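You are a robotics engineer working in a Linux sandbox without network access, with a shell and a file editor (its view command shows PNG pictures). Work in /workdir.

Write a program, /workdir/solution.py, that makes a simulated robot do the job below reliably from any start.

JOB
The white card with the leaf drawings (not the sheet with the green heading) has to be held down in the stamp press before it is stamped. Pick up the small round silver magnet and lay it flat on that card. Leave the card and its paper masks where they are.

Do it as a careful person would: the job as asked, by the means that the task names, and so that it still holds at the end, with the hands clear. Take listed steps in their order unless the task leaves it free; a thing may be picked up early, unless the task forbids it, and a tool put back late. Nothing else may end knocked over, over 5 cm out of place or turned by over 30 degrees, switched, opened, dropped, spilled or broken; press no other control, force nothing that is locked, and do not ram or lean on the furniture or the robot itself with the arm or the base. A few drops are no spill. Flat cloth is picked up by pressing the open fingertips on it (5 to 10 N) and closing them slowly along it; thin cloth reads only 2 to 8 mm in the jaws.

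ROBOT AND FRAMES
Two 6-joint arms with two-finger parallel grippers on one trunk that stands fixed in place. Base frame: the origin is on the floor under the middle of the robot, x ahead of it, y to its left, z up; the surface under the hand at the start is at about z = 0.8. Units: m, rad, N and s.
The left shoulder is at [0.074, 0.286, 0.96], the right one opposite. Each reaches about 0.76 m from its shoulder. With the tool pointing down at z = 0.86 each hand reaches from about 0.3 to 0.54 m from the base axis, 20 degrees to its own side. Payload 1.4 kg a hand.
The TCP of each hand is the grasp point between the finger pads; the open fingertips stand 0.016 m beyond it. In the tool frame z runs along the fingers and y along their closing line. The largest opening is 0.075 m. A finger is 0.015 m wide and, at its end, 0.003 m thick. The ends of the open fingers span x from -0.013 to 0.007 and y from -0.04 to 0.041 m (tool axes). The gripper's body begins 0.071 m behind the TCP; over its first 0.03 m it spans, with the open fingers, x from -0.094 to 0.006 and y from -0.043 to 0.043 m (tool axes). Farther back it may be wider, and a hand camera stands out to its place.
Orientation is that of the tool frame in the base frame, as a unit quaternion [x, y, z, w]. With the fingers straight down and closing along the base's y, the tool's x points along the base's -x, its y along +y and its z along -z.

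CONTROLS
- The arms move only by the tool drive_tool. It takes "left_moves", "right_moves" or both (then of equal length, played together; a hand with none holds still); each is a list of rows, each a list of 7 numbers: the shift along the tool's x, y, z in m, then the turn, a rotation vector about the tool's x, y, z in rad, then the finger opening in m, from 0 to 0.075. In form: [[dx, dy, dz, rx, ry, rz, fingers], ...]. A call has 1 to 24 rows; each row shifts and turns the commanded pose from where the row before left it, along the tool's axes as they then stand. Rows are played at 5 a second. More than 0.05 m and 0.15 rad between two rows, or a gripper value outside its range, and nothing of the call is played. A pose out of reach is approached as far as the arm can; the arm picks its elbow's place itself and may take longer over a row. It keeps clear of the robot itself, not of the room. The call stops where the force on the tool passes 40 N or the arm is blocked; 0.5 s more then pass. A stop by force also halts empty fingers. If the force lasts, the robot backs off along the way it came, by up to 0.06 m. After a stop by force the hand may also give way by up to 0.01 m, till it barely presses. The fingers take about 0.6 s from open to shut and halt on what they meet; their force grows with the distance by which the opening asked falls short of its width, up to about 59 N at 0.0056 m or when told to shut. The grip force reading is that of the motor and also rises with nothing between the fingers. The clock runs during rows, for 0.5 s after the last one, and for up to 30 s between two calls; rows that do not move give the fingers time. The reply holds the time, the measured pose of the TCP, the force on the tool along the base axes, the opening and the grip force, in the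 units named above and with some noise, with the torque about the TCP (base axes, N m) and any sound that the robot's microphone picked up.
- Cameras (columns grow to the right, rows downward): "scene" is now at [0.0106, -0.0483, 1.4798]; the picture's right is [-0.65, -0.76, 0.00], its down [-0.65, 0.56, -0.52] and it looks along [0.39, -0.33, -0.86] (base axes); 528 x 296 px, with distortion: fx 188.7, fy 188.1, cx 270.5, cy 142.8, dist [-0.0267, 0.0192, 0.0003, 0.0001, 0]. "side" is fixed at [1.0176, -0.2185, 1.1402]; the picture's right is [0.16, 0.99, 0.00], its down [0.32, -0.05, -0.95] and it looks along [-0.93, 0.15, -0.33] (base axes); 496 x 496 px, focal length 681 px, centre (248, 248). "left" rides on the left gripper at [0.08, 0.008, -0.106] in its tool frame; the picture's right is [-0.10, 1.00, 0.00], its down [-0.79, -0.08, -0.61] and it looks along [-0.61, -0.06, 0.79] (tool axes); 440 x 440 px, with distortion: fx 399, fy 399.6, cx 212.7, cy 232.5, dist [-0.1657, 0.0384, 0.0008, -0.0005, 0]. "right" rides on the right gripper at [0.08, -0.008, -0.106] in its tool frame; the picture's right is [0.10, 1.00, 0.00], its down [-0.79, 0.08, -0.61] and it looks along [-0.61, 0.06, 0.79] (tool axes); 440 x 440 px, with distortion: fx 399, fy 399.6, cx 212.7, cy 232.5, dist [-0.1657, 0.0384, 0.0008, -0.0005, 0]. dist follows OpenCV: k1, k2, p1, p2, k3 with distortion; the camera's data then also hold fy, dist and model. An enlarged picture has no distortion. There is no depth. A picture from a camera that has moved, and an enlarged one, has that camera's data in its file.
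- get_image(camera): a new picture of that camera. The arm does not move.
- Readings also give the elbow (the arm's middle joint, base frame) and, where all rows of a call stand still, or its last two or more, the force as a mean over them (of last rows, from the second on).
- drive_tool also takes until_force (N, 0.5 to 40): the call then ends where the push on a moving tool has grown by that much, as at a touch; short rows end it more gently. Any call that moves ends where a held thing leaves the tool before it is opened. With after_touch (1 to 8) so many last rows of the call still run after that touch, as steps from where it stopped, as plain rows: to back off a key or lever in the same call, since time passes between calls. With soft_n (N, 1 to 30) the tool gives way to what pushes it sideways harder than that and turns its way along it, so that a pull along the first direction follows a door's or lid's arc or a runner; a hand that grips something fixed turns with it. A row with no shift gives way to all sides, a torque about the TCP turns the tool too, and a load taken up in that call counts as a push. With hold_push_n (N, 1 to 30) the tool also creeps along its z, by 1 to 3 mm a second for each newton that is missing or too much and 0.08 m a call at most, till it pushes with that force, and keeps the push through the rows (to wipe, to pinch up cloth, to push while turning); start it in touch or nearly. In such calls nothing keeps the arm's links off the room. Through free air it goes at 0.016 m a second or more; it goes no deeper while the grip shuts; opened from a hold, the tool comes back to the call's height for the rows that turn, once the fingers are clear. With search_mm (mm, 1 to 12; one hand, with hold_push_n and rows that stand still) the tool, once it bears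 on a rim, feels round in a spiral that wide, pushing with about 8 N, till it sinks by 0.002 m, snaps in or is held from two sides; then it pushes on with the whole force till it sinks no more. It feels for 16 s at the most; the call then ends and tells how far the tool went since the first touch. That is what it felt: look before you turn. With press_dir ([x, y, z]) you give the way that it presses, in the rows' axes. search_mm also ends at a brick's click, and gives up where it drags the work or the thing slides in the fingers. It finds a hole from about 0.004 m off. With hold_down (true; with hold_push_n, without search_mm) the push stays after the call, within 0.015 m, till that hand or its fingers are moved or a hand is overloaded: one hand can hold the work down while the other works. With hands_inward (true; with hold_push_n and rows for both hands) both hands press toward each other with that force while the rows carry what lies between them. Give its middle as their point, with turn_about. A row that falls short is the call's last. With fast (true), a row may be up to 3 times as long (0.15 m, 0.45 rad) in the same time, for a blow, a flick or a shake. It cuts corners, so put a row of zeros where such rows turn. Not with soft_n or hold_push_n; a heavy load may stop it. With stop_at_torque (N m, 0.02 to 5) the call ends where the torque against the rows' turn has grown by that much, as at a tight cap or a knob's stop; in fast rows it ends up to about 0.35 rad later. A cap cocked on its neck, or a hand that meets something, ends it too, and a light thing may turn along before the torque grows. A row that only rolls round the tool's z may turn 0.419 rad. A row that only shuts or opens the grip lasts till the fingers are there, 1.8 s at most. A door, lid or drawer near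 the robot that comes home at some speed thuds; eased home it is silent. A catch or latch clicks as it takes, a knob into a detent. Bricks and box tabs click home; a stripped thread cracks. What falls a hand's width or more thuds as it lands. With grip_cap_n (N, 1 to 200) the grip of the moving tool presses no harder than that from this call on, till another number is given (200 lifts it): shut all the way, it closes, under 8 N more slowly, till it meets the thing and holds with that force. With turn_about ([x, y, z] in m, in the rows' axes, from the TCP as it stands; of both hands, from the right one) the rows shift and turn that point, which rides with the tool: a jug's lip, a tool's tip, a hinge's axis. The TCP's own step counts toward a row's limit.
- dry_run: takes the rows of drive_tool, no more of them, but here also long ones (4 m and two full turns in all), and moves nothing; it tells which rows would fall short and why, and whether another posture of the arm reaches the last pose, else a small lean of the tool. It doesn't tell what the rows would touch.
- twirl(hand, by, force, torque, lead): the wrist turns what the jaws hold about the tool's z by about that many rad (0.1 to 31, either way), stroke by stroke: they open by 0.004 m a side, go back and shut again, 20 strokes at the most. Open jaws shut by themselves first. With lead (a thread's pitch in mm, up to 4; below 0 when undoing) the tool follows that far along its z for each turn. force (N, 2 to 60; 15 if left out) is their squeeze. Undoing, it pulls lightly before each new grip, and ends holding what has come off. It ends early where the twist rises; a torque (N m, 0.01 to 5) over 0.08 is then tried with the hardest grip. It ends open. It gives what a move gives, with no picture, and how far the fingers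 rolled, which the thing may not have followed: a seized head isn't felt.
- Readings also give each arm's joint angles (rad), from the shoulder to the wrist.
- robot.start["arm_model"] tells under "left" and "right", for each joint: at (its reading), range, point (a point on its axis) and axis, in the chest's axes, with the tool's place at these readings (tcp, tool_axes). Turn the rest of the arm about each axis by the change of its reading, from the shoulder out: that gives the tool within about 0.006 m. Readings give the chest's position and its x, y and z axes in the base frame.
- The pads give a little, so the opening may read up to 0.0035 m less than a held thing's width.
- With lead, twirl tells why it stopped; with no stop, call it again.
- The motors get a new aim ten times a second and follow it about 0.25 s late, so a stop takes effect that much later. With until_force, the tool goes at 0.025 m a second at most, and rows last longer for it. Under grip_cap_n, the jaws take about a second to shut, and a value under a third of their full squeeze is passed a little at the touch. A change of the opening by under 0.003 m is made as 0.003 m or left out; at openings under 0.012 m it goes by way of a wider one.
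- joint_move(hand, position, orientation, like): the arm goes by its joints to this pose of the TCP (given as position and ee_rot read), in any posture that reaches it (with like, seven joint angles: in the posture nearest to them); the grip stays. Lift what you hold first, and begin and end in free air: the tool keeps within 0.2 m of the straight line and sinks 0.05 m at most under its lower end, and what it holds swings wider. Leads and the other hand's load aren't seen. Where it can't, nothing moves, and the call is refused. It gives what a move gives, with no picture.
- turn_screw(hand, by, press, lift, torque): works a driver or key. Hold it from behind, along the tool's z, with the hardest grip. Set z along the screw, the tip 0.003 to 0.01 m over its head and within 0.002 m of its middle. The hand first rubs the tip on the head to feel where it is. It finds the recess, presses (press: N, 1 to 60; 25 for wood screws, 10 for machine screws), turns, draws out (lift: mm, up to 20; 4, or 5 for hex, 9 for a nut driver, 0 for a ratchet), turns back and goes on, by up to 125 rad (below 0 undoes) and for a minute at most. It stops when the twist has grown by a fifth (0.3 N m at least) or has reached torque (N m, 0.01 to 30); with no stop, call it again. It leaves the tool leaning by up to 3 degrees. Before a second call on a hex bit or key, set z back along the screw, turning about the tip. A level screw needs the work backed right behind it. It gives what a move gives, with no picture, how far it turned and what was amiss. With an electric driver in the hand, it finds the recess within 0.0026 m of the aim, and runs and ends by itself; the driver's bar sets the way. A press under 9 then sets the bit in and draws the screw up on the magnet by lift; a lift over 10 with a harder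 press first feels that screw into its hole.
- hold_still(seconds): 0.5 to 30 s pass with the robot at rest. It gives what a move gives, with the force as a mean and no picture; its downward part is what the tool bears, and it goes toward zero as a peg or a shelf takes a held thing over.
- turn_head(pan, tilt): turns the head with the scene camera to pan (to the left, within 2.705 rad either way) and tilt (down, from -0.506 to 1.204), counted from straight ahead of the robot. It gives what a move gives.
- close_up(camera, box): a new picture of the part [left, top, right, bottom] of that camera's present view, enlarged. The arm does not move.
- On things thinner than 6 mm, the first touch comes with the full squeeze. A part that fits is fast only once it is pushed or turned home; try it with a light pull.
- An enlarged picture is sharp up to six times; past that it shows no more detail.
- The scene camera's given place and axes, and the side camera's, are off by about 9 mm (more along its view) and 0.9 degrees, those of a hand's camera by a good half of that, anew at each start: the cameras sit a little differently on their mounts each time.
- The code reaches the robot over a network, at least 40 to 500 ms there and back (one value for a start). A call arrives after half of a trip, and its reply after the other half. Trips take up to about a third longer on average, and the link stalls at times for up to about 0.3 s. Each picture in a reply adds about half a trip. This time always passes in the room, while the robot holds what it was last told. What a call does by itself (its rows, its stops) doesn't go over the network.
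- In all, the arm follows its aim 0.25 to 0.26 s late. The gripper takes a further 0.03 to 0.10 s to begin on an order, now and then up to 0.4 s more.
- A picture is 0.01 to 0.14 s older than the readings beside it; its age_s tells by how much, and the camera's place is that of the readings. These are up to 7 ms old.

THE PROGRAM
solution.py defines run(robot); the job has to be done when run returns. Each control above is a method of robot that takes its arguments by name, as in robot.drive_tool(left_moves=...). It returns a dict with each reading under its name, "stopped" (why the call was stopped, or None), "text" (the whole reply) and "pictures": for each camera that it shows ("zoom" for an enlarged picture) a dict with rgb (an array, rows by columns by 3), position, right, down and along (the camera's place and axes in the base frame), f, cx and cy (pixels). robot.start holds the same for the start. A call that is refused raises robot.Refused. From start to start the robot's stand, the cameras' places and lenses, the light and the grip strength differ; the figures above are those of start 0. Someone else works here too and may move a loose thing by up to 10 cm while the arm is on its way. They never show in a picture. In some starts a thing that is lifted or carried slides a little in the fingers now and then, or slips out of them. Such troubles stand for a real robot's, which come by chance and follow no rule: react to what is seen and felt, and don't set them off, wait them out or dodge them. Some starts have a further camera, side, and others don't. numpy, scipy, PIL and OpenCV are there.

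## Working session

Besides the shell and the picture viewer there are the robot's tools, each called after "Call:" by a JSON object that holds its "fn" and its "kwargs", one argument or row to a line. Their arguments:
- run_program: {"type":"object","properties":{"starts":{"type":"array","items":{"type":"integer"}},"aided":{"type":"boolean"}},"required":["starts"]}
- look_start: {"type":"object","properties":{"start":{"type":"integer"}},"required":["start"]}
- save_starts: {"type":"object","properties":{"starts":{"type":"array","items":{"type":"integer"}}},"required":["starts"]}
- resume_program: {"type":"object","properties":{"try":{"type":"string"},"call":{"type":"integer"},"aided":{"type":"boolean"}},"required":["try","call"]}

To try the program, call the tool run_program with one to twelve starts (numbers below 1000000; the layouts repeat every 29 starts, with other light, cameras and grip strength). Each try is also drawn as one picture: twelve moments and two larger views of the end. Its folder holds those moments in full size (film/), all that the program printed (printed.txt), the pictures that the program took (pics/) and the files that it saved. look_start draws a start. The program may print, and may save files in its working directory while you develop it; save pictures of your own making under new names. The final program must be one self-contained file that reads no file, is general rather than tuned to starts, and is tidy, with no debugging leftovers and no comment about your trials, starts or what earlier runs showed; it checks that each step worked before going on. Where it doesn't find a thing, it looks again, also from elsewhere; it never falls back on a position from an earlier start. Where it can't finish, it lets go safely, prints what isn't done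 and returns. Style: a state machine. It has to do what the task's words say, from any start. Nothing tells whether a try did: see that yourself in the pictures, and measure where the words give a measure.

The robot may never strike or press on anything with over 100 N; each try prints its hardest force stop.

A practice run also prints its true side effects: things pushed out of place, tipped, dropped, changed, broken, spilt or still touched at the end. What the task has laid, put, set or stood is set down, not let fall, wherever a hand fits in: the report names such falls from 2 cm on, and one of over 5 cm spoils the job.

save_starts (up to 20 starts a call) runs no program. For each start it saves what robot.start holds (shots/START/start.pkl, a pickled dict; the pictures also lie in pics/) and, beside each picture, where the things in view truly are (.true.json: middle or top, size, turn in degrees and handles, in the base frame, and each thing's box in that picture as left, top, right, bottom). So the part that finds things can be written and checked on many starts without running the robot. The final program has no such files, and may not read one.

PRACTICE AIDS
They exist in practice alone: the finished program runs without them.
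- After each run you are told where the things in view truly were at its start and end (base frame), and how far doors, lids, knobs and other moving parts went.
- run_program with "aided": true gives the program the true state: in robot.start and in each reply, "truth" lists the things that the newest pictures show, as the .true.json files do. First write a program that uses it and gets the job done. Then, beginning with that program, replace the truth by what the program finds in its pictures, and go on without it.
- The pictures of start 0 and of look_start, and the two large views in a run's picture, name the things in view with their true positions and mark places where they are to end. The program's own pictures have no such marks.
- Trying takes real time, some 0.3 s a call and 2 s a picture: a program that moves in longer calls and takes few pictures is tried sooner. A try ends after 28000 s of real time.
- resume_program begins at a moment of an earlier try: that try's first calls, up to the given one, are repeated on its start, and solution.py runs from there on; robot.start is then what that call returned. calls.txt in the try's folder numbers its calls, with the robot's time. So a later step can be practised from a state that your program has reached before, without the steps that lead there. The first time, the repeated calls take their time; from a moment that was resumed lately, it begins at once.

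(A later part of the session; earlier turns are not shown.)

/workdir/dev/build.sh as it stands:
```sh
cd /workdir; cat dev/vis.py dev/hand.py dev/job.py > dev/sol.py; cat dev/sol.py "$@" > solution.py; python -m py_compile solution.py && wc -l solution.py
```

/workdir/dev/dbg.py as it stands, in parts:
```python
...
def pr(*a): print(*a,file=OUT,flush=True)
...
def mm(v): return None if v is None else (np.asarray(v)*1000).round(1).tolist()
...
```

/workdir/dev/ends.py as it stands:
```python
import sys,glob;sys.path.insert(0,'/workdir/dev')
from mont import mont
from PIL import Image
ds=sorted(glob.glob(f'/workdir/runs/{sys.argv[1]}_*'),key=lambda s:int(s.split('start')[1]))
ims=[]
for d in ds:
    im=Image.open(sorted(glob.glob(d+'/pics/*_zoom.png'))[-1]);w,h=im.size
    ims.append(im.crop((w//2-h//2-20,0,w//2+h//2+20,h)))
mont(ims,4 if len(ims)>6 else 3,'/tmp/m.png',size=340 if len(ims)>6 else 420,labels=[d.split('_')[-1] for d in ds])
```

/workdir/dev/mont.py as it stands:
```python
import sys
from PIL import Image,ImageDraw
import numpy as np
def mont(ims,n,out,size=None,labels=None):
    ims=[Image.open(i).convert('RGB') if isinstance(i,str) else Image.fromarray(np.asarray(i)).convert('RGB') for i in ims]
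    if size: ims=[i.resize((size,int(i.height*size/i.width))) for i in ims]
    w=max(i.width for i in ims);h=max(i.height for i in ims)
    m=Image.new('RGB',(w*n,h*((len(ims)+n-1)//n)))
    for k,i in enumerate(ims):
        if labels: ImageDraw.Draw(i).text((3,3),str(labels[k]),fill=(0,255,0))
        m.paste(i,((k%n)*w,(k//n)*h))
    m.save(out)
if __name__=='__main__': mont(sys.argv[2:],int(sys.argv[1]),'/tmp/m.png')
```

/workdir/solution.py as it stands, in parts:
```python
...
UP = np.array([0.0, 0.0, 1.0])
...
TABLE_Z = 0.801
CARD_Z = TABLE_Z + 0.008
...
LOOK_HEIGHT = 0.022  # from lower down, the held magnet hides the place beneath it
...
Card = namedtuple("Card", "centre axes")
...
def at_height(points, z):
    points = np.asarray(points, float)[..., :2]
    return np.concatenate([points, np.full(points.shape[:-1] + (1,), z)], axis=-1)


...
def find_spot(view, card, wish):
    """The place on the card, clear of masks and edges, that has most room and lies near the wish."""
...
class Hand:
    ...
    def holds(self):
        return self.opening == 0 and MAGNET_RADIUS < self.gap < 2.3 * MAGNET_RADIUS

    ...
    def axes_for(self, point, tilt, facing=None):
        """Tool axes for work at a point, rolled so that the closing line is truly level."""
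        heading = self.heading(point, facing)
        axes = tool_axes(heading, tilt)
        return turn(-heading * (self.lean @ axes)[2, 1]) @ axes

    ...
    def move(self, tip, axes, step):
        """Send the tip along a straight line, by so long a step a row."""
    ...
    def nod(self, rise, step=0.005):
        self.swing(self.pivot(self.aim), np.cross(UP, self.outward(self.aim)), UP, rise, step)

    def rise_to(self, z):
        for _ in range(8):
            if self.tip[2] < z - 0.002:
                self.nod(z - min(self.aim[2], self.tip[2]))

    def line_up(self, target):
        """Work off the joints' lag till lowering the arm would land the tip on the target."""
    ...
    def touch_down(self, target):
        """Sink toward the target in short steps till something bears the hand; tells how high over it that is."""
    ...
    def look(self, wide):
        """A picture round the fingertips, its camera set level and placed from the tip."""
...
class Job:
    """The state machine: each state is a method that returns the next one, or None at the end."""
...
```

Call:
{"fn": "run_program", "kwargs": {
  "starts": [21,505,808],
  "aided": true
}}

```text
start 21: the program ran to its end; ended at 109 s after 86 calls; force stops 0; side effects: none; picture: runs/030_start21/film.png
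truly, at the start (base frame, m): round magnet middle [0.55, 0.05, 0.803], turned -90.0 degrees; leaf card middle [0.43, -0.065, 0.809], turned -90.0 degrees; big acorn mask middle [0.376, -0.041, 0.808], turned -90.0 degrees; round acorn mask middle [0.409, -0.071, 0.808], turned -90.0 degrees; slim acorn mask middle [0.399, -0.052, 0.808], turned -90.0 degrees; beech leaf mask middle [0.429, -0.094, 0.809], turned -90.0 degrees; stamp press middle [0.43, -0.072, 0.808], turned -90.0 degrees; clear press lid middle [0.43, -0.232, 0.811], turned to 180.6 degrees (shut 0.0, open 180.0); birch leaf mask middle [0.443, -0.055, 0.809], turned -90.0 degrees; maple leaf mask middle [0.474, -0.086, 0.809], turned -90.0 degrees; tweezers leg middle [0.573, -0.261, 0.807], turned to -0.0 degrees (shut 0.0, open 4.0); scrap dish middle [0.525, -0.415, 0.815], turned -90.0 degrees; rust card base middle [0.565, 0.325, 0.8], turned -93.0 degrees; woodgrain stamp middle [0.62, -0.318, 0.804], turned -87.0 degrees; bone folder middle [0.576, 0.412, 0.803], turned -2.0 degrees; black craft mat middle [0.713, -0.063, 0.801], turned -90.0 degrees
truly, at the end (base frame, m): round magnet middle [0.41, -0.03, 0.81], turned -107.0 degrees; leaf card middle [0.426, -0.059, 0.808], turned -89.0 degrees; clear press lid middle [0.428, -0.226, 0.811], turned to 180.5 degrees (shut 0.0, open 180.0); scrap dish middle [0.525, -0.415, 0.815], turned -90.0 degrees; rust card base middle [0.565, 0.325, 0.8], turned -93.0 degrees; bone folder middle [0.576, 0.412, 0.803], turned -2.0 degrees; scoring board middle [0.58, 0.505, 0.805], turned -90.0 degrees; bent tweezers middle [0.577, -0.268, 0.81], turned 7.0 degrees; white card offcut middle [0.525, 0.625, 0.8], turned -111.0 degrees; tweezers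 leg middle [0.573, -0.261, 0.807], turned to -0.0 degrees (shut 0.0, open 4.0); woodgrain stamp middle [0.62, -0.318, 0.804], turned -87.0 degrees; beech leaf mask middle [0.426, -0.088, 0.809], turned -89.0 degrees; brown card offcut middle [0.55, 0.665, 0.8], turned -76.0 degrees; round acorn mask middle [0.404, -0.066, 0.808], turned -89.0 degrees; stamp press middle [0.426, -0.067, 0.808], turned -89.0 degrees; maple leaf mask middle [0.47, -0.079, 0.809], turned -89.0 degrees
truly, parts that move: clear press lid turns from 0 (shut) to 180 (open) degrees: 180.6 at the start, 180.5 to 180.6 on the way, 180.5 at the end; tweezers leg turns from 0 (shut) to 4 (open) degrees: -0 at the start, -0 to -0 on the way, -0 at the end
Done: the magnet lies flat on the leaf card.

start 505: the program ran to its end; ended at 111 s after 81 calls; force stops 0; side effects: none; picture: runs/030_start505/film.png
truly, at the start (base frame, m): round magnet middle [0.55, 0.05, 0.803], turned -90.0 degrees; leaf card middle [0.43, -0.065, 0.809], turned -90.0 degrees; big acorn mask middle [0.376, -0.041, 0.808], turned -90.0 degrees; round acorn mask middle [0.409, -0.071, 0.808], turned -90.0 degrees; slim acorn mask middle [0.399, -0.052, 0.808], turned -90.0 degrees; beech leaf mask middle [0.429, -0.094, 0.809], turned -90.0 degrees; clear press lid middle [0.43, -0.232, 0.811], turned to 180.6 degrees (shut 0.0, open 180.0); stamp press middle [0.43, -0.072, 0.808], turned -90.0 degrees; birch leaf mask middle [0.443, -0.055, 0.809], turned -90.0 degrees; maple leaf mask middle [0.474, -0.086, 0.809], turned -90.0 degrees; bent tweezers middle [0.577, -0.267, 0.81], turned 7.0 degrees; tweezers leg middle [0.573, -0.261, 0.807], turned to -0.0 degrees (shut 0.0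, open 4.0); scrap dish middle [0.525, -0.415, 0.815], turned -90.0 degrees; rust card base middle [0.565, 0.325, 0.8], turned -93.0 degrees
truly, at the end (base frame, m): round magnet middle [0.411, -0.029, 0.81], turned -106.0 degrees; leaf card middle [0.43, -0.066, 0.809], turned -90.0 degrees; clear press lid middle [0.43, -0.233, 0.811], turned to 180.6 degrees (shut 0.0, open 180.0); scrap dish middle [0.525, -0.415, 0.815], turned -90.0 degrees; bone folder middle [0.576, 0.412, 0.803], turned -2.0 degrees; rust card base middle [0.565, 0.325, 0.8], turned -93.0 degrees; scoring board middle [0.58, 0.505, 0.805], turned -90.0 degrees; white card offcut middle [0.525, 0.625, 0.8], turned -111.0 degrees; bent tweezers middle [0.577, -0.267, 0.81], turned 7.0 degrees; tweezers leg middle [0.573, -0.261, 0.807], turned to -0.0 degrees (shut 0.0, open 4.0); woodgrain stamp middle [0.62, -0.318, 0.804], turned -87.0 degrees; beech leaf mask middle [0.429, -0.095, 0.809], turned -90.0 degrees; brown card offcut middle [0.55, 0.665, 0.8], turned -76.0 degrees; round acorn mask middle [0.409, -0.072, 0.808], turned -90.0 degrees; stamp press middle [0.43, -0.073, 0.808], turned -90.0 degrees; maple leaf mask middle [0.474, -0.086, 0.809], turned -90.0 degrees
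truly, parts that move: clear press lid turns from 0 (shut) to 180 (open) degrees: 180.6 at the start, 180.6 to 180.6 on the way, 180.6 at the end; tweezers leg turns from 0 (shut) to 4 (open) degrees: -0 at the start, -0 to -0 on the way, -0 at the end
Done: the magnet lies flat on the leaf card.

start 808: the program ran to its end; ended at 79 s after 77 calls; force stops 0; side effects: none; picture: runs/030_start808/film.png
truly, at the start (base frame, m): round magnet middle [0.55, 0.05, 0.803], turned -90.0 degrees; leaf card middle [0.43, -0.065, 0.809], turned -90.0 degrees; big acorn mask middle [0.376, -0.041, 0.808], turned -90.0 degrees; round acorn mask middle [0.409, -0.071, 0.808], turned -90.0 degrees; slim acorn mask middle [0.399, -0.052, 0.808], turned -90.0 degrees; beech leaf mask middle [0.429, -0.094, 0.809], turned -90.0 degrees; stamp press middle [0.43, -0.072, 0.808], turned -90.0 degrees; clear press lid middle [0.43, -0.232, 0.811], turned to 180.6 degrees (shut 0.0, open 180.0); birch leaf mask middle [0.443, -0.055, 0.809], turned -90.0 degrees; maple leaf mask middle [0.474, -0.086, 0.809], turned -90.0 degrees; rust card base middle [0.565, 0.325, 0.8], turned -93.0 degrees; scrap dish middle [0.525, -0.415, 0.815], turned -90.0 degrees; woodgrain stamp middle [0.62, -0.318, 0.804], turned -87.0 degrees; bone folder middle [0.576, 0.412, 0.803], turned -2.0 degrees; black craft mat middle [0.713, -0.063, 0.801], turned -90.0 degrees
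truly, at the end (base frame, m): round magnet middle [0.405, -0.028, 0.81], turned -107.0 degrees; leaf card middle [0.429, -0.064, 0.808], turned -90.0 degrees; clear press lid middle [0.428, -0.231, 0.811], turned to 180.6 degrees (shut 0.0, open 180.0); scrap dish middle [0.525, -0.415, 0.815], turned -90.0 degrees; rust card base middle [0.565, 0.325, 0.8], turned -93.0 degrees; bone folder middle [0.576, 0.412, 0.803], turned -2.0 degrees; scoring board middle [0.58, 0.505, 0.805], turned -90.0 degrees; bent tweezers middle [0.577, -0.268, 0.81], turned 6.0 degrees; white card offcut middle [0.525, 0.625, 0.8], turned -111.0 degrees; tweezers leg middle [0.573, -0.261, 0.808], turned to -0.0 degrees (shut 0.0, open 4.0); woodgrain stamp middle [0.62, -0.318, 0.804], turned -87.0 degrees; beech leaf mask middle [0.428, -0.093, 0.809], turned -90.0 degrees; brown card offcut middle [0.55, 0.665, 0.8], turned -76.0 degrees; round acorn mask middle [0.407, -0.069, 0.808], turned -90.0 degrees; stamp press middle [0.429, -0.071, 0.808], turned -90.0 degrees; maple leaf mask middle [0.472, -0.084, 0.809], turned -90.0 degrees
truly, parts that move: clear press lid turns from 0 (shut) to 180 (open) degrees: 180.6 at the start, 180.6 to 180.6 on the way, 180.6 at the end; tweezers leg turns from 0 (shut) to 4 (open) degrees: -0 at the start, -0 to -0 on the way, -0 at the end
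Done: the magnet lies flat on the leaf card.
```

```bash
cd /workdir && cp dev/final_v3.py solution.py && for s in 21 505 808; do echo == $s; grep WHERE runs/030_start$s/out.txt | tail -11 | sed 's/WHERE //; s/\.0\([],]\)/\1/g; s/[][,]//g'; done
```

```text
== 21
430 -65 809 409 -29 817 tip 408.8 -42.3 824 lag 0.1 0.1 5.5 gap 17.4 f 0.49
430 -65 809 410 -30 817 tip 410.1 -43.8 824.6 lag 0.5 -0.6 5.7 gap 17.4 f 0.81
430 -65 809 410 -29 815 tip 409.7 -43.3 821.7 lag 0.7 -0.7 5.9 gap 17.4 f 0.86
430 -65 809 409 -29 812 tip 408.9 -42.9 818.8 lag 0.6 -1 6 gap 17.4 f 0.53
426 -59 808 410 -30 810 tip 409.8 -43.8 816.8 lag 2.2 -2.5 7 gap 17.4 f 0.83
426 -59 808 410 -30 810 tip 409.9 -43.6 816.5 lag 3 -3 9.7 gap 17.4 f 1.81
426 -59 808 410 -30 810 tip 409.8 -43.8 816.4 lag 3.6 -3.9 12.6 gap 17.4 f 3.44
426 -59 808 410 -30 810 tip 409.4 -43.6 817 lag 1 -1.5 3.6 gap 17.4 f -0.09
426 -59 808 410 -30 810 tip 409.5 -43.6 816.9 lag 1.1 -1.5 3.5 gap 27.3 f -0.05
426 -59 808 410 -30 810 tip 410.8 -46 828.4 lag -1.7 0.1 -5.1 gap 27.3 f -1.44
426 -59 808 410 -30 810 tip 412.4 -47.8 834.9 lag -1.1 -0.7 -3.7 gap 27.3 f -1.13
== 505
430 -65 809 414 -32 824 tip 419.4 -26.8 819 lag 1.5 -1.2 5.8 gap 17.4 f 1.21
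430 -65 809 413 -32 821 tip 418.9 -26 816.8 lag 1.7 -1.1 6.5 gap 17.4 f 1.48
430 -65 809 412 -30 816 tip 417.9 -25.5 812.1 lag 1.4 -1.2 4.9 gap 17.4 f 1.45
430 -65 809 412 -31 816 tip 418 -25.5 811.4 lag 2.3 -1.9 7.2 gap 17.4 f 2.47
430 -66 808 410 -28 810 tip 416.1 -23.4 805.6 lag 1.1 -0.5 4.3 gap 17.4 f 1.13
430 -66 808 411 -29 810 tip 416.5 -23.9 805.5 lag 2.3 -1.7 7.2 gap 17.4 f 2.27
430 -66 808 411 -29 810 tip 416.5 -23.7 805.4 lag 3.1 -2.3 10.1 gap 17.4 f 3.46
430 -66 809 411 -29 810 tip 416.6 -23.8 805.7 lag 1.3 -0.7 3.3 gap 17.4 f 0.6
430 -66 809 411 -29 810 tip 415.7 -23.6 805.6 lag 0.4 -0.5 3.3 gap 27.0 f 0.86
430 -66 809 411 -29 810 tip 418 -25.2 813.5 lag -2 2.2 -9 gap 27.0 f -2.42
430 -66 809 411 -29 810 tip 420.4 -27.6 823.8 lag -1.5 1.5 -7.5 gap 27.0 f -1.48
== 808
430 -65 809 409 -31 822 tip 407.8 -46.4 832.4 lag 1 -0.4 5.8 gap 17.3 f 1.32
430 -65 809 409 -31 820 tip 407.5 -46.5 831.2 lag 1.4 -1.1 7.6 gap 17.3 f 1.75
430 -65 809 408 -30 816 tip 406.3 -45.2 827 lag 0.8 -0.4 6.3 gap 17.3 f 0.8
430 -65 809 407 -29 814 tip 405.5 -44.5 824.1 lag 0.7 -0.4 6.5 gap 17.3 f 1.46
429 -63 808 405 -27 810 tip 404.1 -43.1 819.8 lag -0.1 0.4 5.1 gap 17.3 f 0.74
429 -63 808 405 -27 810 tip 404 -43.2 819.6 lag 0.4 -0.3 7.9 gap 17.3 f 2.08
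429 -63 808 405 -27 810 tip 404.1 -43.2 819.4 lag 1.2 -1 10.7 gap 17.3 f 3.81
429 -63 808 405 -28 810 tip 404.5 -43.3 819.9 lag -0.1 0.6 3.5 gap 17.3 f 0.61
429 -64 808 405 -28 810 tip 406 -44.8 820.4 lag 1.4 -0.9 4 gap 27.0 f 1.04
429 -64 808 405 -28 810 tip 407.3 -45.3 828.9 lag -1.3 2.6 -7.6 gap 27.0 f -1.68
429 -64 808 405 -28 810 tip 408.7 -46.9 836.5 lag -1.3 2.4 -7.5 gap 27.0 f -1.85
```

```bash
cd /workdir && cmp solution.py dev/final_v3.py; cat > dev/exp17.py <<'EOF'
# repeated touch-downs on the card, slow against brisk last step
_set=Job.set_down;_did=[]
def card_at(h):
    t={t['name']:t for t in h.robot._r.get_image(camera=h.side)['truth']}
    return np.array(t['leaf card']['centre'][:2])
def set_down(job):
    if _did: return _set(job)
    _did.append(1);h=job.hand;z=job.ground+CARD_Z-TABLE_Z;h.rise_to(z+LOOK_HEIGHT)
    spot=find_spot(h.look(wide=True),Card(at_height(job.card.centre,z),job.card.axes),at_height(job.spot,z))
    for kind in ['slow','brisk']*4:
        h.move(spot+.012*UP,h.axes_for(spot,job.tilt),.005);c0=card_at(h)
        if kind=='brisk':
            for _ in range(12):
                h.line_up(spot)
                if h.tip[2]<spot[2]+.008: break
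                h.nod(-.003,step=.002)
            h.nod(spot[2]-.010-h.aim[2],step=.006)
        td=h.touch_down(spot);c1=card_at(h)
        h.rise_to(z+.014);c2=card_at(h)
        pr('TD',kind,mm(c1-c0),'lift',mm(c2-c1),'td',mm(td))
        if not h.holds(): return job.clear_view
    return job.carry
Job.set_down=set_down
EOF
bash dev/build.sh dev/dbg.py dev/exp17.py
```

```text
852 solution.py
```

Call:
{"fn": "run_program", "kwargs": {
  "starts": [21,505,48],
  "aided": true
}}

```text
start 21: the program ran to its end; ended at 326 s after 221 calls; force stops 0; side effects: none; picture: runs/031_start21/film.png
truly, at the start (base frame, m): round magnet middle [0.55, 0.05, 0.803], turned -90.0 degrees; leaf card middle [0.43, -0.065, 0.809], turned -90.0 degrees; big acorn mask middle [0.376, -0.041, 0.808], turned -90.0 degrees; round acorn mask middle [0.409, -0.071, 0.808], turned -90.0 degrees; slim acorn mask middle [0.399, -0.052, 0.808], turned -90.0 degrees; beech leaf mask middle [0.429, -0.094, 0.809], turned -90.0 degrees; stamp press middle [0.43, -0.072, 0.808], turned -90.0 degrees; clear press lid middle [0.43, -0.232, 0.811], turned to 180.6 degrees (shut 0.0, open 180.0); birch leaf mask middle [0.443, -0.055, 0.809], turned -90.0 degrees; maple leaf mask middle [0.474, -0.086, 0.809], turned -90.0 degrees; tweezers leg middle [0.573, -0.261, 0.807], turned to -0.0 degrees (shut 0.0, open 4.0); scrap dish middle [0.525, -0.415, 0.815], turned -90.0 degrees; rust card base middle [0.565, 0.325, 0.8], turned -93.0 degrees; woodgrain stamp middle [0.62, -0.318, 0.804], turned -87.0 degrees; bone folder middle [0.576, 0.412, 0.803], turned -2.0 degrees; black craft mat middle [0.713, -0.063, 0.801], turned -90.0 degrees
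truly, at the end (base frame, m): round magnet middle [0.409, -0.02, 0.81], turned -106.0 degrees; leaf card middle [0.423, -0.053, 0.808], turned -89.0 degrees; scrap dish middle [0.525, -0.415, 0.815], turned -90.0 degrees; clear press lid middle [0.425, -0.218, 0.811], turned to 180.5 degrees (shut 0.0, open 180.0); rust card base middle [0.565, 0.325, 0.8], turned -93.0 degrees; bone folder middle [0.576, 0.412, 0.803], turned -2.0 degrees; scoring board middle [0.58, 0.505, 0.805], turned -90.0 degrees; bent tweezers middle [0.576, -0.268, 0.81], turned 5.0 degrees; white card offcut middle [0.525, 0.625, 0.8], turned -111.0 degrees; tweezers leg middle [0.573, -0.261, 0.808], turned to -0.0 degrees (shut 0.0, open 4.0); woodgrain stamp middle [0.62, -0.318, 0.804], turned -87.0 degrees; beech leaf mask middle [0.423, -0.082, 0.809], turned -89.0 degrees; brown card offcut middle [0.55, 0.665, 0.8], turned -76.0 degrees; round acorn mask middle [0.402, -0.059, 0.808], turned -89.0 degrees; maple leaf mask middle [0.468, -0.072, 0.809], turned -89.0 degrees; stamp press middle [0.422, -0.059, 0.808], turned -89.0 degrees
truly, parts that move: clear press lid turns from 0 (shut) to 180 (open) degrees: 180.6 at the start, 180.5 to 180.6 on the way, 180.5 at the end; tweezers leg turns from 0 (shut) to 4 (open) degrees: -0 at the start, -0 to -0 on the way, -0 at the end
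Done: the magnet lies flat on the leaf card.

start 505: the program ran to its end; ended at 343 s after 223 calls; force stops 0; side effects: none; picture: runs/031_start505/film.png
truly, at the start (base frame, m): round magnet middle [0.55, 0.05, 0.803], turned -90.0 degrees; leaf card middle [0.43, -0.065, 0.809], turned -90.0 degrees; big acorn mask middle [0.376, -0.041, 0.808], turned -90.0 degrees; round acorn mask middle [0.409, -0.071, 0.808], turned -90.0 degrees; slim acorn mask middle [0.399, -0.052, 0.808], turned -90.0 degrees; beech leaf mask middle [0.429, -0.094, 0.809], turned -90.0 degrees; clear press lid middle [0.43, -0.232, 0.811], turned to 180.6 degrees (shut 0.0, open 180.0); stamp press middle [0.43, -0.072, 0.808], turned -90.0 degrees; birch leaf mask middle [0.443, -0.055, 0.809], turned -90.0 degrees; maple leaf mask middle [0.474, -0.086, 0.809], turned -90.0 degrees; bent tweezers middle [0.577, -0.267, 0.81], turned 7.0 degrees; tweezers leg middle [0.573, -0.261, 0.807], turned to -0.0 degrees (shut 0.0, open 4.0); scrap dish middle [0.525, -0.415, 0.815], turned -90.0 degrees; rust card base middle [0.565, 0.325, 0.8], turned -93.0 degrees
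truly, at the end (base frame, m): round magnet middle [0.407, -0.033, 0.81], turned -107.0 degrees; leaf card middle [0.429, -0.068, 0.809], turned -89.0 degrees; clear press lid middle [0.431, -0.234, 0.811], turned to 180.6 degrees (shut 0.0, open 180.0); scrap dish middle [0.525, -0.415, 0.815], turned -90.0 degrees; bone folder middle [0.576, 0.412, 0.803], turned -2.0 degrees; rust card base middle [0.565, 0.325, 0.8], turned -93.0 degrees; scoring board middle [0.58, 0.505, 0.805], turned -90.0 degrees; white card offcut middle [0.525, 0.625, 0.8], turned -111.0 degrees; bent tweezers middle [0.577, -0.267, 0.81], turned 8.0 degrees; tweezers leg middle [0.572, -0.261, 0.807], turned to -0.0 degrees (shut 0.0, open 4.0); woodgrain stamp middle [0.62, -0.318, 0.804], turned -87.0 degrees; beech leaf mask middle [0.429, -0.097, 0.809], turned -89.0 degrees; brown card offcut middle [0.55, 0.665, 0.8], turned -76.0 degrees; round acorn mask middle [0.408, -0.074, 0.808], turned -89.0 degrees; stamp press middle [0.429, -0.075, 0.808], turned -89.0 degrees; maple leaf mask middle [0.473, -0.088, 0.809], turned -89.0 degrees
truly, parts that move: clear press lid turns from 0 (shut) to 180 (open) degrees: 180.6 at the start, 180.6 to 180.6 on the way, 180.6 at the end; tweezers leg turns from 0 (shut) to 4 (open) degrees: -0 at the start, -0 to -0 on the way, -0 at the end
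Done: the magnet lies flat on the leaf card.

start 48: the program ran to its end; ended at 303 s after 213 calls; force stops 0; side effects: none; picture: runs/031_start48/film.png
truly, at the start (base frame, m): round magnet middle [0.55, 0.05, 0.803], turned -90.0 degrees; leaf card middle [0.43, -0.065, 0.809], turned -90.0 degrees; clear press lid middle [0.43, -0.232, 0.811], turned to 180.6 degrees (shut 0.0, open 180.0); beech leaf mask middle [0.429, -0.094, 0.809], turned -90.0 degrees; round acorn mask middle [0.409, -0.071, 0.808], turned -90.0 degrees; slim acorn mask middle [0.399, -0.052, 0.808], turned -90.0 degrees; stamp press middle [0.43, -0.072, 0.808], turned -90.0 degrees; big acorn mask middle [0.376, -0.041, 0.808], turned -90.0 degrees; maple leaf mask middle [0.474, -0.086, 0.809], turned -90.0 degrees; birch leaf mask middle [0.443, -0.055, 0.809], turned -90.0 degrees; bent tweezers middle [0.577, -0.267, 0.81], turned 7.0 degrees; tweezers leg middle [0.573, -0.261, 0.807], turned to -0.0 degrees (shut 0.0, open 4.0); scrap dish middle [0.525, -0.415, 0.815], turned -90.0 degrees; woodgrain stamp middle [0.62, -0.318, 0.804], turned -87.0 degrees; small acorn mask middle [0.662, -0.083, 0.802], turned -115.0 degrees; rust card base middle [0.565, 0.325, 0.8], turned -93.0 degrees
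truly, at the end (base frame, m): round magnet middle [0.415, -0.021, 0.81], turned -106.0 degrees; leaf card middle [0.426, -0.056, 0.808], turned -89.0 degrees; clear press lid middle [0.425, -0.225, 0.808], turned to 182.6 degrees (shut 0.0, open 180.0); scrap dish middle [0.525, -0.415, 0.815], turned -90.0 degrees; rust card base middle [0.565, 0.325, 0.8], turned -93.0 degrees; bone folder middle [0.576, 0.412, 0.803], turned -2.0 degrees; scoring board middle [0.58, 0.505, 0.805], turned -90.0 degrees; white card offcut middle [0.525, 0.625, 0.8], turned -111.0 degrees; bent tweezers middle [0.577, -0.267, 0.81], turned 7.0 degrees; tweezers leg middle [0.573, -0.261, 0.807], turned to -0.0 degrees (shut 0.0, open 4.0); woodgrain stamp middle [0.62, -0.318, 0.804], turned -87.0 degrees; brown card offcut middle [0.55, 0.665, 0.8], turned -76.0 degrees; beech leaf mask middle [0.426, -0.085, 0.809], turned -89.0 degrees; round acorn mask middle [0.404, -0.062, 0.808], turned -89.0 degrees; stamp press middle [0.423, -0.065, 0.808], turned -90.0 degrees; maple leaf mask middle [0.47, -0.076, 0.809], turned -89.0 degrees
truly, parts that move: clear press lid turns from 0 (shut) to 180 (open) degrees: 180.6 at the start, 180.6 to 182.6 on the way, 182.6 at the end; tweezers leg turns from 0 (shut) to 4 (open) degrees: -0 at the start, -0 to -0 on the way, -0 at the end
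Done: the magnet lies flat on the leaf card.
```

```bash
cd /workdir && cp dev/final_v3.py solution.py && for s in 21 505 48; do echo == $s; grep -E "^TD|!!" runs/031_start$s/out.txt | sed 's/\.0\([],]\)/\1/g; s/[][,]//g' | cut -c1-90; done
```

```text
== 21
TD slow 0 0 lift 0 0 td -1.3
TD brisk 1 -1 lift 0 0 td -1.5
TD slow -2 1 lift 0 0 td -1.1
TD brisk 0 1 lift 0 0 td -1.7
TD slow 0 0 lift 0 0 td -1.4
TD brisk 0 0 lift 0 0 td -1.3
TD slow -1 1 lift 0 0 td -1.5
TD brisk -4 10 lift 0 0 td -1.6
== 505
TD slow -1 -1 lift 0 0 td -0.8
TD brisk 0 0 lift 0 0 td -0.9
TD slow 0 -1 lift 0 0 td -0.9
TD brisk 0 -1 lift 0 0 td -0.9
TD slow 1 0 lift 0 0 td -1.0
TD brisk -2 2 lift 0 0 td -1.0
TD slow 0 0 lift 0 0 td -1.1
TD brisk 1 -1 lift 0 0 td -1.1
== 48
TD slow 2 -2 lift 0 0 td -0.3
TD brisk 1 -1 lift 0 0 td -0.4
TD slow -1 1 lift 0 0 td 0.0
TD brisk -4 11 lift 0 0 td -0.1
TD slow 0 0 lift 0 0 td -0.2
TD brisk 0 0 lift 0 0 td -0.3
TD slow 0 1 lift 0 0 td -0.3
TD brisk 0 -1 lift -1 0 td 0.0
```

```bash
cd /workdir && cmp solution.py dev/final_v3.py && echo same && grep -c -E "truth|pickle|open\(" solution.py; wc -l solution.py
```

```text
same
0
763 solution.py
```

Call:
{"fn": "run_program", "kwargs": {
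  "starts": [2024,31337,47111,250003,612345,987654]
}}

```text
start 2024: the program ran to its end; ended at 85 s after 60 calls; force stops 0; side effects: none; picture: runs/032_start2024/film.png
truly, at the start (base frame, m): round magnet middle [0.55, 0.05, 0.803], turned -90.0 degrees; leaf card middle [0.43, -0.065, 0.809], turned -90.0 degrees; big acorn mask middle [0.376, -0.041, 0.808], turned -90.0 degrees; round acorn mask middle [0.409, -0.071, 0.808], turned -90.0 degrees; slim acorn mask middle [0.399, -0.052, 0.808], turned -90.0 degrees; beech leaf mask middle [0.429, -0.094, 0.809], turned -90.0 degrees; stamp press middle [0.43, -0.072, 0.808], turned -90.0 degrees; clear press lid middle [0.43, -0.232, 0.811], turned to 180.6 degrees (shut 0.0, open 180.0); birch leaf mask middle [0.443, -0.055, 0.809], turned -90.0 degrees; maple leaf mask middle [0.474, -0.086, 0.809], turned -90.0 degrees; rust card base middle [0.565, 0.325, 0.8], turned -93.0 degrees; scrap dish middle [0.525, -0.415, 0.815], turned -90.0 degrees; woodgrain stamp middle [0.62, -0.318, 0.804], turned -87.0 degrees; bone folder middle [0.576, 0.412, 0.803], turned -2.0 degrees
truly, at the end (base frame, m): round magnet middle [0.413, -0.031, 0.81], turned -106.0 degrees; leaf card middle [0.429, -0.063, 0.808], turned -91.0 degrees; clear press lid middle [0.43, -0.231, 0.811], turned to 180.6 degrees (shut 0.0, open 180.0); scrap dish middle [0.525, -0.415, 0.815], turned -90.0 degrees; rust card base middle [0.565, 0.325, 0.8], turned -93.0 degrees; bone folder middle [0.576, 0.412, 0.803], turned -2.0 degrees; scoring board middle [0.58, 0.505, 0.805], turned -90.0 degrees; white card offcut middle [0.525, 0.625, 0.8], turned -111.0 degrees; bent tweezers middle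 [0.577, -0.268, 0.81], turned 7.0 degrees; tweezers leg middle [0.573, -0.261, 0.807], turned to -0.0 degrees (shut 0.0, open 4.0); woodgrain stamp middle [0.62, -0.318, 0.804], turned -87.0 degrees; beech leaf mask middle [0.428, -0.093, 0.809], turned -91.0 degrees; brown card offcut middle [0.55, 0.665, 0.8], turned -76.0 degrees; round acorn mask middle [0.408, -0.069, 0.808], turned -91.0 degrees; stamp press middle [0.43, -0.072, 0.808], turned -90.0 degrees; maple leaf mask middle [0.473, -0.085, 0.809], turned -91.0 degrees
truly, parts that move: clear press lid turns from 0 (shut) to 180 (open) degrees: 180.6 at the start, 180.6 to 180.6 on the way, 180.6 at the end; tweezers leg turns from 0 (shut) to 4 (open) degrees: -0 at the start, -0 to -0 on the way, -0 at the end
Done: the magnet lies flat on the leaf card.

start 31337: the program ran to its end; ended at 96 s after 58 calls; force stops 0; side effects: none; picture: runs/032_start31337/film.png
truly, at the start (base frame, m): round magnet middle [0.55, 0.05, 0.803], turned -90.0 degrees; leaf card middle [0.43, -0.065, 0.809], turned -90.0 degrees; big acorn mask middle [0.376, -0.041, 0.808], turned -90.0 degrees; round acorn mask middle [0.409, -0.071, 0.808], turned -90.0 degrees; slim acorn mask middle [0.399, -0.052, 0.808], turned -90.0 degrees; beech leaf mask middle [0.429, -0.094, 0.809], turned -90.0 degrees; stamp press middle [0.43, -0.072, 0.808], turned -90.0 degrees; birch leaf mask middle [0.443, -0.055, 0.809], turned -90.0 degrees; maple leaf mask middle [0.474, -0.086, 0.809], turned -90.0 degrees; clear press lid middle [0.43, -0.232, 0.811], turned to 180.6 degrees (shut 0.0, open 180.0); bent tweezers middle [0.577, -0.267, 0.81], turned 7.0 degrees; tweezers leg middle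 [0.573, -0.261, 0.807], turned to -0.0 degrees (shut 0.0, open 4.0); rust card base middle [0.565, 0.325, 0.8], turned -93.0 degrees; small acorn mask middle [0.662, -0.083, 0.802], turned -115.0 degrees; scrap dish middle [0.525, -0.415, 0.815], turned -90.0 degrees; woodgrain stamp middle [0.62, -0.318, 0.804], turned -87.0 degrees
truly, at the end (base frame, m): round magnet middle [0.412, -0.029, 0.81], turned -107.0 degrees; leaf card middle [0.431, -0.065, 0.809], turned -90.0 degrees; clear press lid middle [0.43, -0.232, 0.811], turned to 180.6 degrees (shut 0.0, open 180.0); scrap dish middle [0.525, -0.415, 0.815], turned -90.0 degrees; rust card base middle [0.565, 0.325, 0.8], turned -93.0 degrees; bone folder middle [0.576, 0.412, 0.803], turned -2.0 degrees; scoring board middle [0.58, 0.505, 0.805], turned -90.0 degrees; bent tweezers middle [0.577, -0.267, 0.81], turned 7.0 degrees; white card offcut middle [0.525, 0.625, 0.8], turned -111.0 degrees; tweezers leg middle [0.573, -0.261, 0.807], turned to -0.0 degrees (shut 0.0, open 4.0); beech leaf mask middle [0.43, -0.094, 0.809], turned -90.0 degrees; woodgrain stamp middle [0.62, -0.318, 0.804], turned -87.0 degrees; round acorn mask middle [0.409, -0.071, 0.808], turned -90.0 degrees; brown card offcut middle [0.55, 0.665, 0.8], turned -76.0 degrees; stamp press middle [0.43, -0.072, 0.808], turned -90.0 degrees; maple leaf mask middle [0.474, -0.085, 0.809], turned -90.0 degrees
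truly, parts that move: clear press lid turns from 0 (shut) to 180 (open) degrees: 180.6 at the start, 180.6 to 180.6 on the way, 180.6 at the end; tweezers leg turns from 0 (shut) to 4 (open) degrees: -0 at the start, -0 to -0 on the way, -0 at the end
Done: the magnet lies flat on the leaf card.

start 47111: the program ran to its end; ended at 79 s after 54 calls; force stops 0; side effects: none; picture: runs/032_start47111/film.png
truly, at the start (base frame, m): round magnet middle [0.55, 0.05, 0.803], turned -90.0 degrees; leaf card middle [0.43, -0.065, 0.809], turned -90.0 degrees; big acorn mask middle [0.376, -0.041, 0.808], turned -90.0 degrees; round acorn mask middle [0.409, -0.071, 0.808], turned -90.0 degrees; slim acorn mask middle [0.399, -0.052, 0.808], turned -90.0 degrees; beech leaf mask middle [0.429, -0.094, 0.809], turned -90.0 degrees; stamp press middle [0.43, -0.072, 0.808], turned -90.0 degrees; birch leaf mask middle [0.443, -0.055, 0.809], turned -90.0 degrees; clear press lid middle [0.43, -0.232, 0.811], turned to 180.6 degrees (shut 0.0, open 180.0); maple leaf mask middle [0.474, -0.086, 0.809], turned -90.0 degrees; rust card base middle [0.565, 0.325, 0.8], turned -93.0 degrees; scrap dish middle [0.525, -0.415, 0.815], turned -90.0 degrees; woodgrain stamp middle [0.62, -0.318, 0.804], turned -87.0 degrees; black craft mat middle [0.713, -0.063, 0.801], turned -90.0 degrees; bone folder middle [0.576, 0.412, 0.803], turned -2.0 degrees
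truly, at the end (base frame, m): round magnet middle [0.411, -0.028, 0.81], turned -107.0 degrees; leaf card middle [0.431, -0.067, 0.809], turned -90.0 degrees; clear press lid middle [0.43, -0.233, 0.811], turned to 180.6 degrees (shut 0.0, open 180.0); scrap dish middle [0.525, -0.415, 0.815], turned -90.0 degrees; rust card base middle [0.565, 0.325, 0.8], turned -93.0 degrees; bone folder middle [0.576, 0.412, 0.803], turned -2.0 degrees; scoring board middle [0.58, 0.505, 0.805], turned -90.0 degrees; white card offcut middle [0.525, 0.625, 0.8], turned -111.0 degrees; bent tweezers middle [0.577, -0.267, 0.81], turned 7.0 degrees; tweezers leg middle [0.573, -0.261, 0.807], turned to -0.0 degrees (shut 0.0, open 4.0); woodgrain stamp middle [0.62, -0.318, 0.804], turned -87.0 degrees; beech leaf mask middle [0.43, -0.096, 0.809], turned -90.0 degrees; brown card offcut middle [0.55, 0.665, 0.8], turned -76.0 degrees; round acorn mask middle [0.409, -0.073, 0.808], turned -90.0 degrees; stamp press middle [0.431, -0.074, 0.808], turned -90.0 degrees; maple leaf mask middle [0.475, -0.087, 0.809], turned -90.0 degrees
truly, parts that move: clear press lid turns from 0 (shut) to 180 (open) degrees: 180.6 at the start, 180.6 to 180.6 on the way, 180.6 at the end; tweezers leg turns from 0 (shut) to 4 (open) degrees: -0 at the start, -0 to -0 on the way, -0 at the end
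Done: the magnet lies flat on the leaf card.

start 250003: the program ran to its end; ended at 83 s after 57 calls; force stops 0; side effects: none; picture: runs/032_start250003/film.png
truly, at the start (base frame, m): round magnet middle [0.55, 0.05, 0.803], turned -90.0 degrees; leaf card middle [0.43, -0.065, 0.809], turned -90.0 degrees; big acorn mask middle [0.376, -0.041, 0.808], turned -90.0 degrees; slim acorn mask middle [0.399, -0.052, 0.808], turned -90.0 degrees; round acorn mask middle [0.409, -0.071, 0.808], turned -90.0 degrees; beech leaf mask middle [0.429, -0.094, 0.809], turned -90.0 degrees; stamp press middle [0.43, -0.072, 0.808], turned -90.0 degrees; birch leaf mask middle [0.443, -0.055, 0.809], turned -90.0 degrees; clear press lid middle [0.43, -0.232, 0.811], turned to 180.6 degrees (shut 0.0, open 180.0); maple leaf mask middle [0.474, -0.086, 0.809], turned -90.0 degrees; rust card base middle [0.565, 0.325, 0.8], turned -93.0 degrees; tweezers leg middle [0.573, -0.261, 0.807], turned to -0.0 degrees (shut 0.0, open 4.0)
truly, at the end (base frame, m): round magnet middle [0.413, -0.03, 0.81], turned -106.0 degrees; leaf card middle [0.43, -0.065, 0.809], turned -90.0 degrees; clear press lid middle [0.43, -0.232, 0.811], turned to 180.6 degrees (shut 0.0, open 180.0); scrap dish middle [0.525, -0.415, 0.815], turned -90.0 degrees; rust card base middle [0.565, 0.325, 0.8], turned -93.0 degrees; bone folder middle [0.576, 0.412, 0.803], turned -2.0 degrees; scoring board middle [0.58, 0.505, 0.805], turned -90.0 degrees; white card offcut middle [0.525, 0.625, 0.8], turned -111.0 degrees; bent tweezers middle [0.577, -0.267, 0.81], turned 7.0 degrees; tweezers leg middle [0.573, -0.261, 0.807], turned to -0.0 degrees (shut 0.0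, open 4.0); woodgrain stamp middle [0.62, -0.318, 0.804], turned -87.0 degrees; beech leaf mask middle [0.43, -0.094, 0.809], turned -90.0 degrees; brown card offcut middle [0.55, 0.665, 0.8], turned -76.0 degrees; round acorn mask middle [0.409, -0.071, 0.808], turned -90.0 degrees; stamp press middle [0.43, -0.072, 0.808], turned -90.0 degrees; maple leaf mask middle [0.474, -0.086, 0.809], turned -90.0 degrees
truly, parts that move: clear press lid turns from 0 (shut) to 180 (open) degrees: 180.6 at the start, 180.6 to 180.6 on the way, 180.6 at the end; tweezers leg turns from 0 (shut) to 4 (open) degrees: -0 at the start, -0 to -0 on the way, -0 at the end
Done: the magnet lies flat on the leaf card.

start 612345: the program ran to its end; ended at 92 s after 60 calls; force stops 0; side effects: none; picture: runs/032_start612345/film.png
truly, at the start (base frame, m): round magnet middle [0.55, 0.05, 0.803], turned -90.0 degrees; leaf card middle [0.43, -0.065, 0.809], turned -90.0 degrees; big acorn mask middle [0.376, -0.041, 0.808], turned -90.0 degrees; round acorn mask middle [0.409, -0.071, 0.808], turned -90.0 degrees; slim acorn mask middle [0.399, -0.052, 0.808], turned -90.0 degrees; beech leaf mask middle [0.429, -0.094, 0.809], turned -90.0 degrees; clear press lid middle [0.43, -0.232, 0.811], turned to 180.6 degrees (shut 0.0, open 180.0); stamp press middle [0.43, -0.072, 0.808], turned -90.0 degrees; birch leaf mask middle [0.443, -0.055, 0.809], turned -90.0 degrees; maple leaf mask middle [0.474, -0.086, 0.809], turned -90.0 degrees; tweezers leg middle [0.573, -0.261, 0.807], turned to -0.0 degrees (shut 0.0, open 4.0); scrap dish middle [0.525, -0.415, 0.815], turned -90.0 degrees; rust card base middle [0.565, 0.325, 0.8], turned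 -93.0 degrees
truly, at the end (base frame, m): round magnet middle [0.41, -0.03, 0.81], turned -106.0 degrees; leaf card middle [0.43, -0.065, 0.809], turned -90.0 degrees; clear press lid middle [0.43, -0.232, 0.811], turned to 180.6 degrees (shut 0.0, open 180.0); scrap dish middle [0.525, -0.415, 0.815], turned -90.0 degrees; rust card base middle [0.565, 0.325, 0.8], turned -93.0 degrees; bone folder middle [0.576, 0.412, 0.803], turned -2.0 degrees; scoring board middle [0.58, 0.505, 0.805], turned -90.0 degrees; white card offcut middle [0.525, 0.625, 0.8], turned -111.0 degrees; bent tweezers middle [0.577, -0.267, 0.81], turned 7.0 degrees; tweezers leg middle [0.573, -0.261, 0.807], turned to -0.0 degrees (shut 0.0, open 4.0); woodgrain stamp middle [0.62, -0.318, 0.804], turned -87.0 degrees; beech leaf mask middle [0.429, -0.094, 0.809], turned -90.0 degrees; brown card offcut middle [0.55, 0.665, 0.8], turned -76.0 degrees; round acorn mask middle [0.409, -0.071, 0.808], turned -90.0 degrees; stamp press middle [0.43, -0.072, 0.808], turned -90.0 degrees; maple leaf mask middle [0.474, -0.085, 0.809], turned -90.0 degrees
truly, parts that move: clear press lid turns from 0 (shut) to 180 (open) degrees: 180.6 at the start, 180.6 to 180.6 on the way, 180.6 at the end; tweezers leg turns from 0 (shut) to 4 (open) degrees: -0 at the start, -0 to -0 on the way, -0 at the end
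Done: the magnet lies flat on the leaf card.

start 987654: the program ran to its end; ended at 106 s after 64 calls; force stops 0; side effects: none; picture: runs/032_start987654/film.png
truly, at the start (base frame, m): round magnet middle [0.55, 0.1, 0.803], turned -90.0 degrees; leaf card middle [0.43, -0.015, 0.809], turned -90.0 degrees; clear press lid middle [0.43, -0.182, 0.811], turned to 180.6 degrees (shut 0.0, open 180.0); round acorn mask middle [0.409, -0.021, 0.808], turned -90.0 degrees; beech leaf mask middle [0.429, -0.044, 0.809], turned -90.0 degrees; big acorn mask middle [0.376, 0.009, 0.808], turned -90.0 degrees; slim acorn mask middle [0.399, -0.002, 0.808], turned -90.0 degrees; stamp press middle [0.43, -0.022, 0.808], turned -90.0 degrees; birch leaf mask middle [0.443, -0.005, 0.809], turned -90.0 degrees; maple leaf mask middle [0.474, -0.036, 0.809], turned -90.0 degrees; bent tweezers middle [0.577, -0.217, 0.81], turned 7.0 degrees; tweezers leg middle [0.573, -0.211, 0.807], turned to -0.0 degrees (shut 0.0, open 4.0); scrap dish middle [0.525, -0.365, 0.815], turned -90.0 degrees; rust card base middle [0.565, 0.375, 0.8], turned -93.0 degrees
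truly, at the end (base frame, m): round magnet middle [0.41, 0.02, 0.81], turned -107.0 degrees; leaf card middle [0.43, -0.015, 0.809], turned -90.0 degrees; scrap dish middle [0.525, -0.365, 0.815], turned -90.0 degrees; clear press lid middle [0.43, -0.182, 0.811], turned to 180.6 degrees (shut 0.0, open 180.0); rust card base middle [0.565, 0.375, 0.8], turned -93.0 degrees; bone folder middle [0.576, 0.462, 0.803], turned -2.0 degrees; scoring board middle [0.58, 0.555, 0.805], turned -90.0 degrees; white card offcut middle [0.525, 0.675, 0.8], turned -111.0 degrees; tweezers leg middle [0.573, -0.211, 0.807], turned to -0.0 degrees (shut 0.0, open 4.0); woodgrain stamp middle [0.62, -0.268, 0.804], turned -87.0 degrees; beech leaf mask middle [0.429, -0.044, 0.809], turned -90.0 degrees; big acorn mask middle [0.376, 0.009, 0.808], turned -90.0 degrees; round acorn mask middle [0.409, -0.021, 0.808], turned -90.0 degrees; slim acorn mask middle [0.399, -0.002, 0.808], turned -90.0 degrees; maple leaf mask middle [0.474, -0.035, 0.809], turned -90.0 degrees
truly, parts that move: clear press lid turns from 0 (shut) to 180 (open) degrees: 180.6 at the start, 180.6 to 180.6 on the way, 180.6 at the end; tweezers leg turns from 0 (shut) to 4 (open) degrees: -0 at the start, -0 to -0 on the way, -0 at the end
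Done: the magnet lies flat on the leaf card.
```

```bash
cd /workdir && python dev/ends.py 032 && cmp solution.py dev/final_v3.py && for d in runs/032_*; do echo -n "$(basename $d):$(grep -c turn_head $d/calls.txt) "; done
```

```text
032_start2024:2 032_start250003:2 032_start31337:2 032_start47111:2 032_start612345:2 032_start987654:2 
```

View /tmp/m.png

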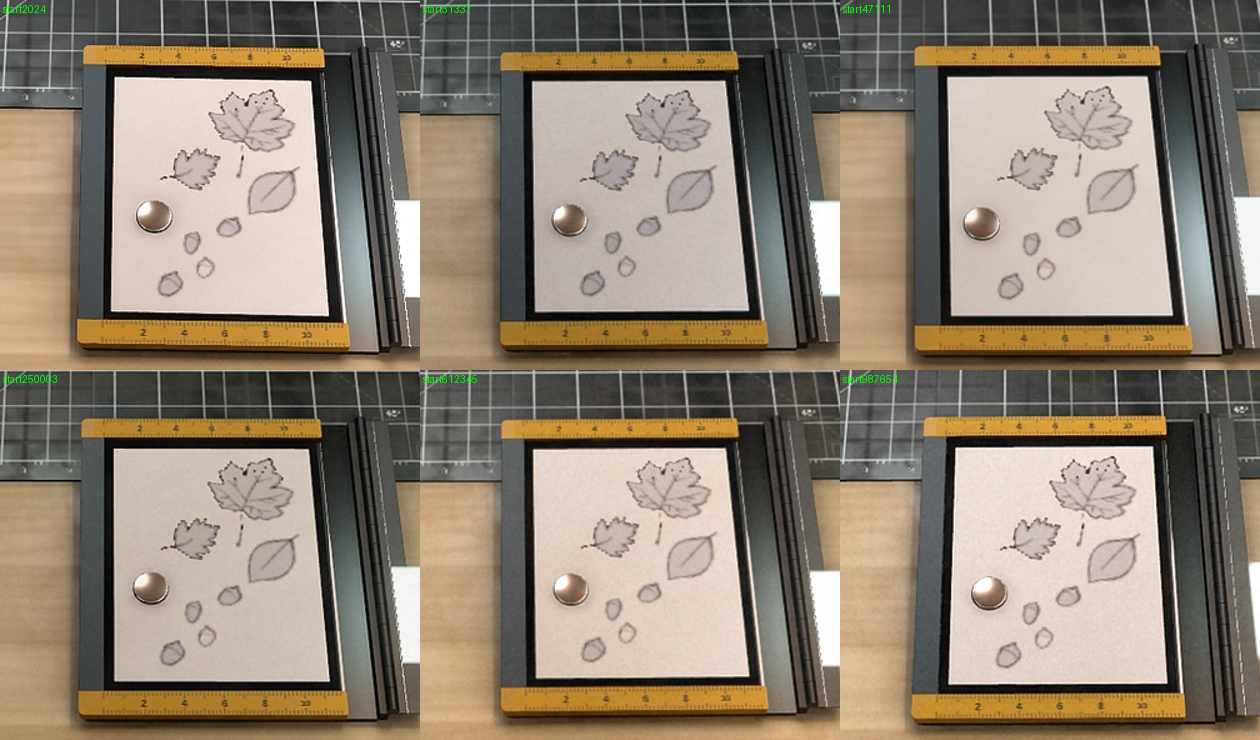

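```bash
cd /workdir && cmp solution.py dev/final_v3.py && echo identical && python -m py_compile solution.py && wc -l solution.py && (grep -nE "truth|open\(|imwrite|pickle|np\.(save|load)" solution.py || echo "no file IO / truth use")
```

```text
identical
763 solution.py
no file IO / truth use
```

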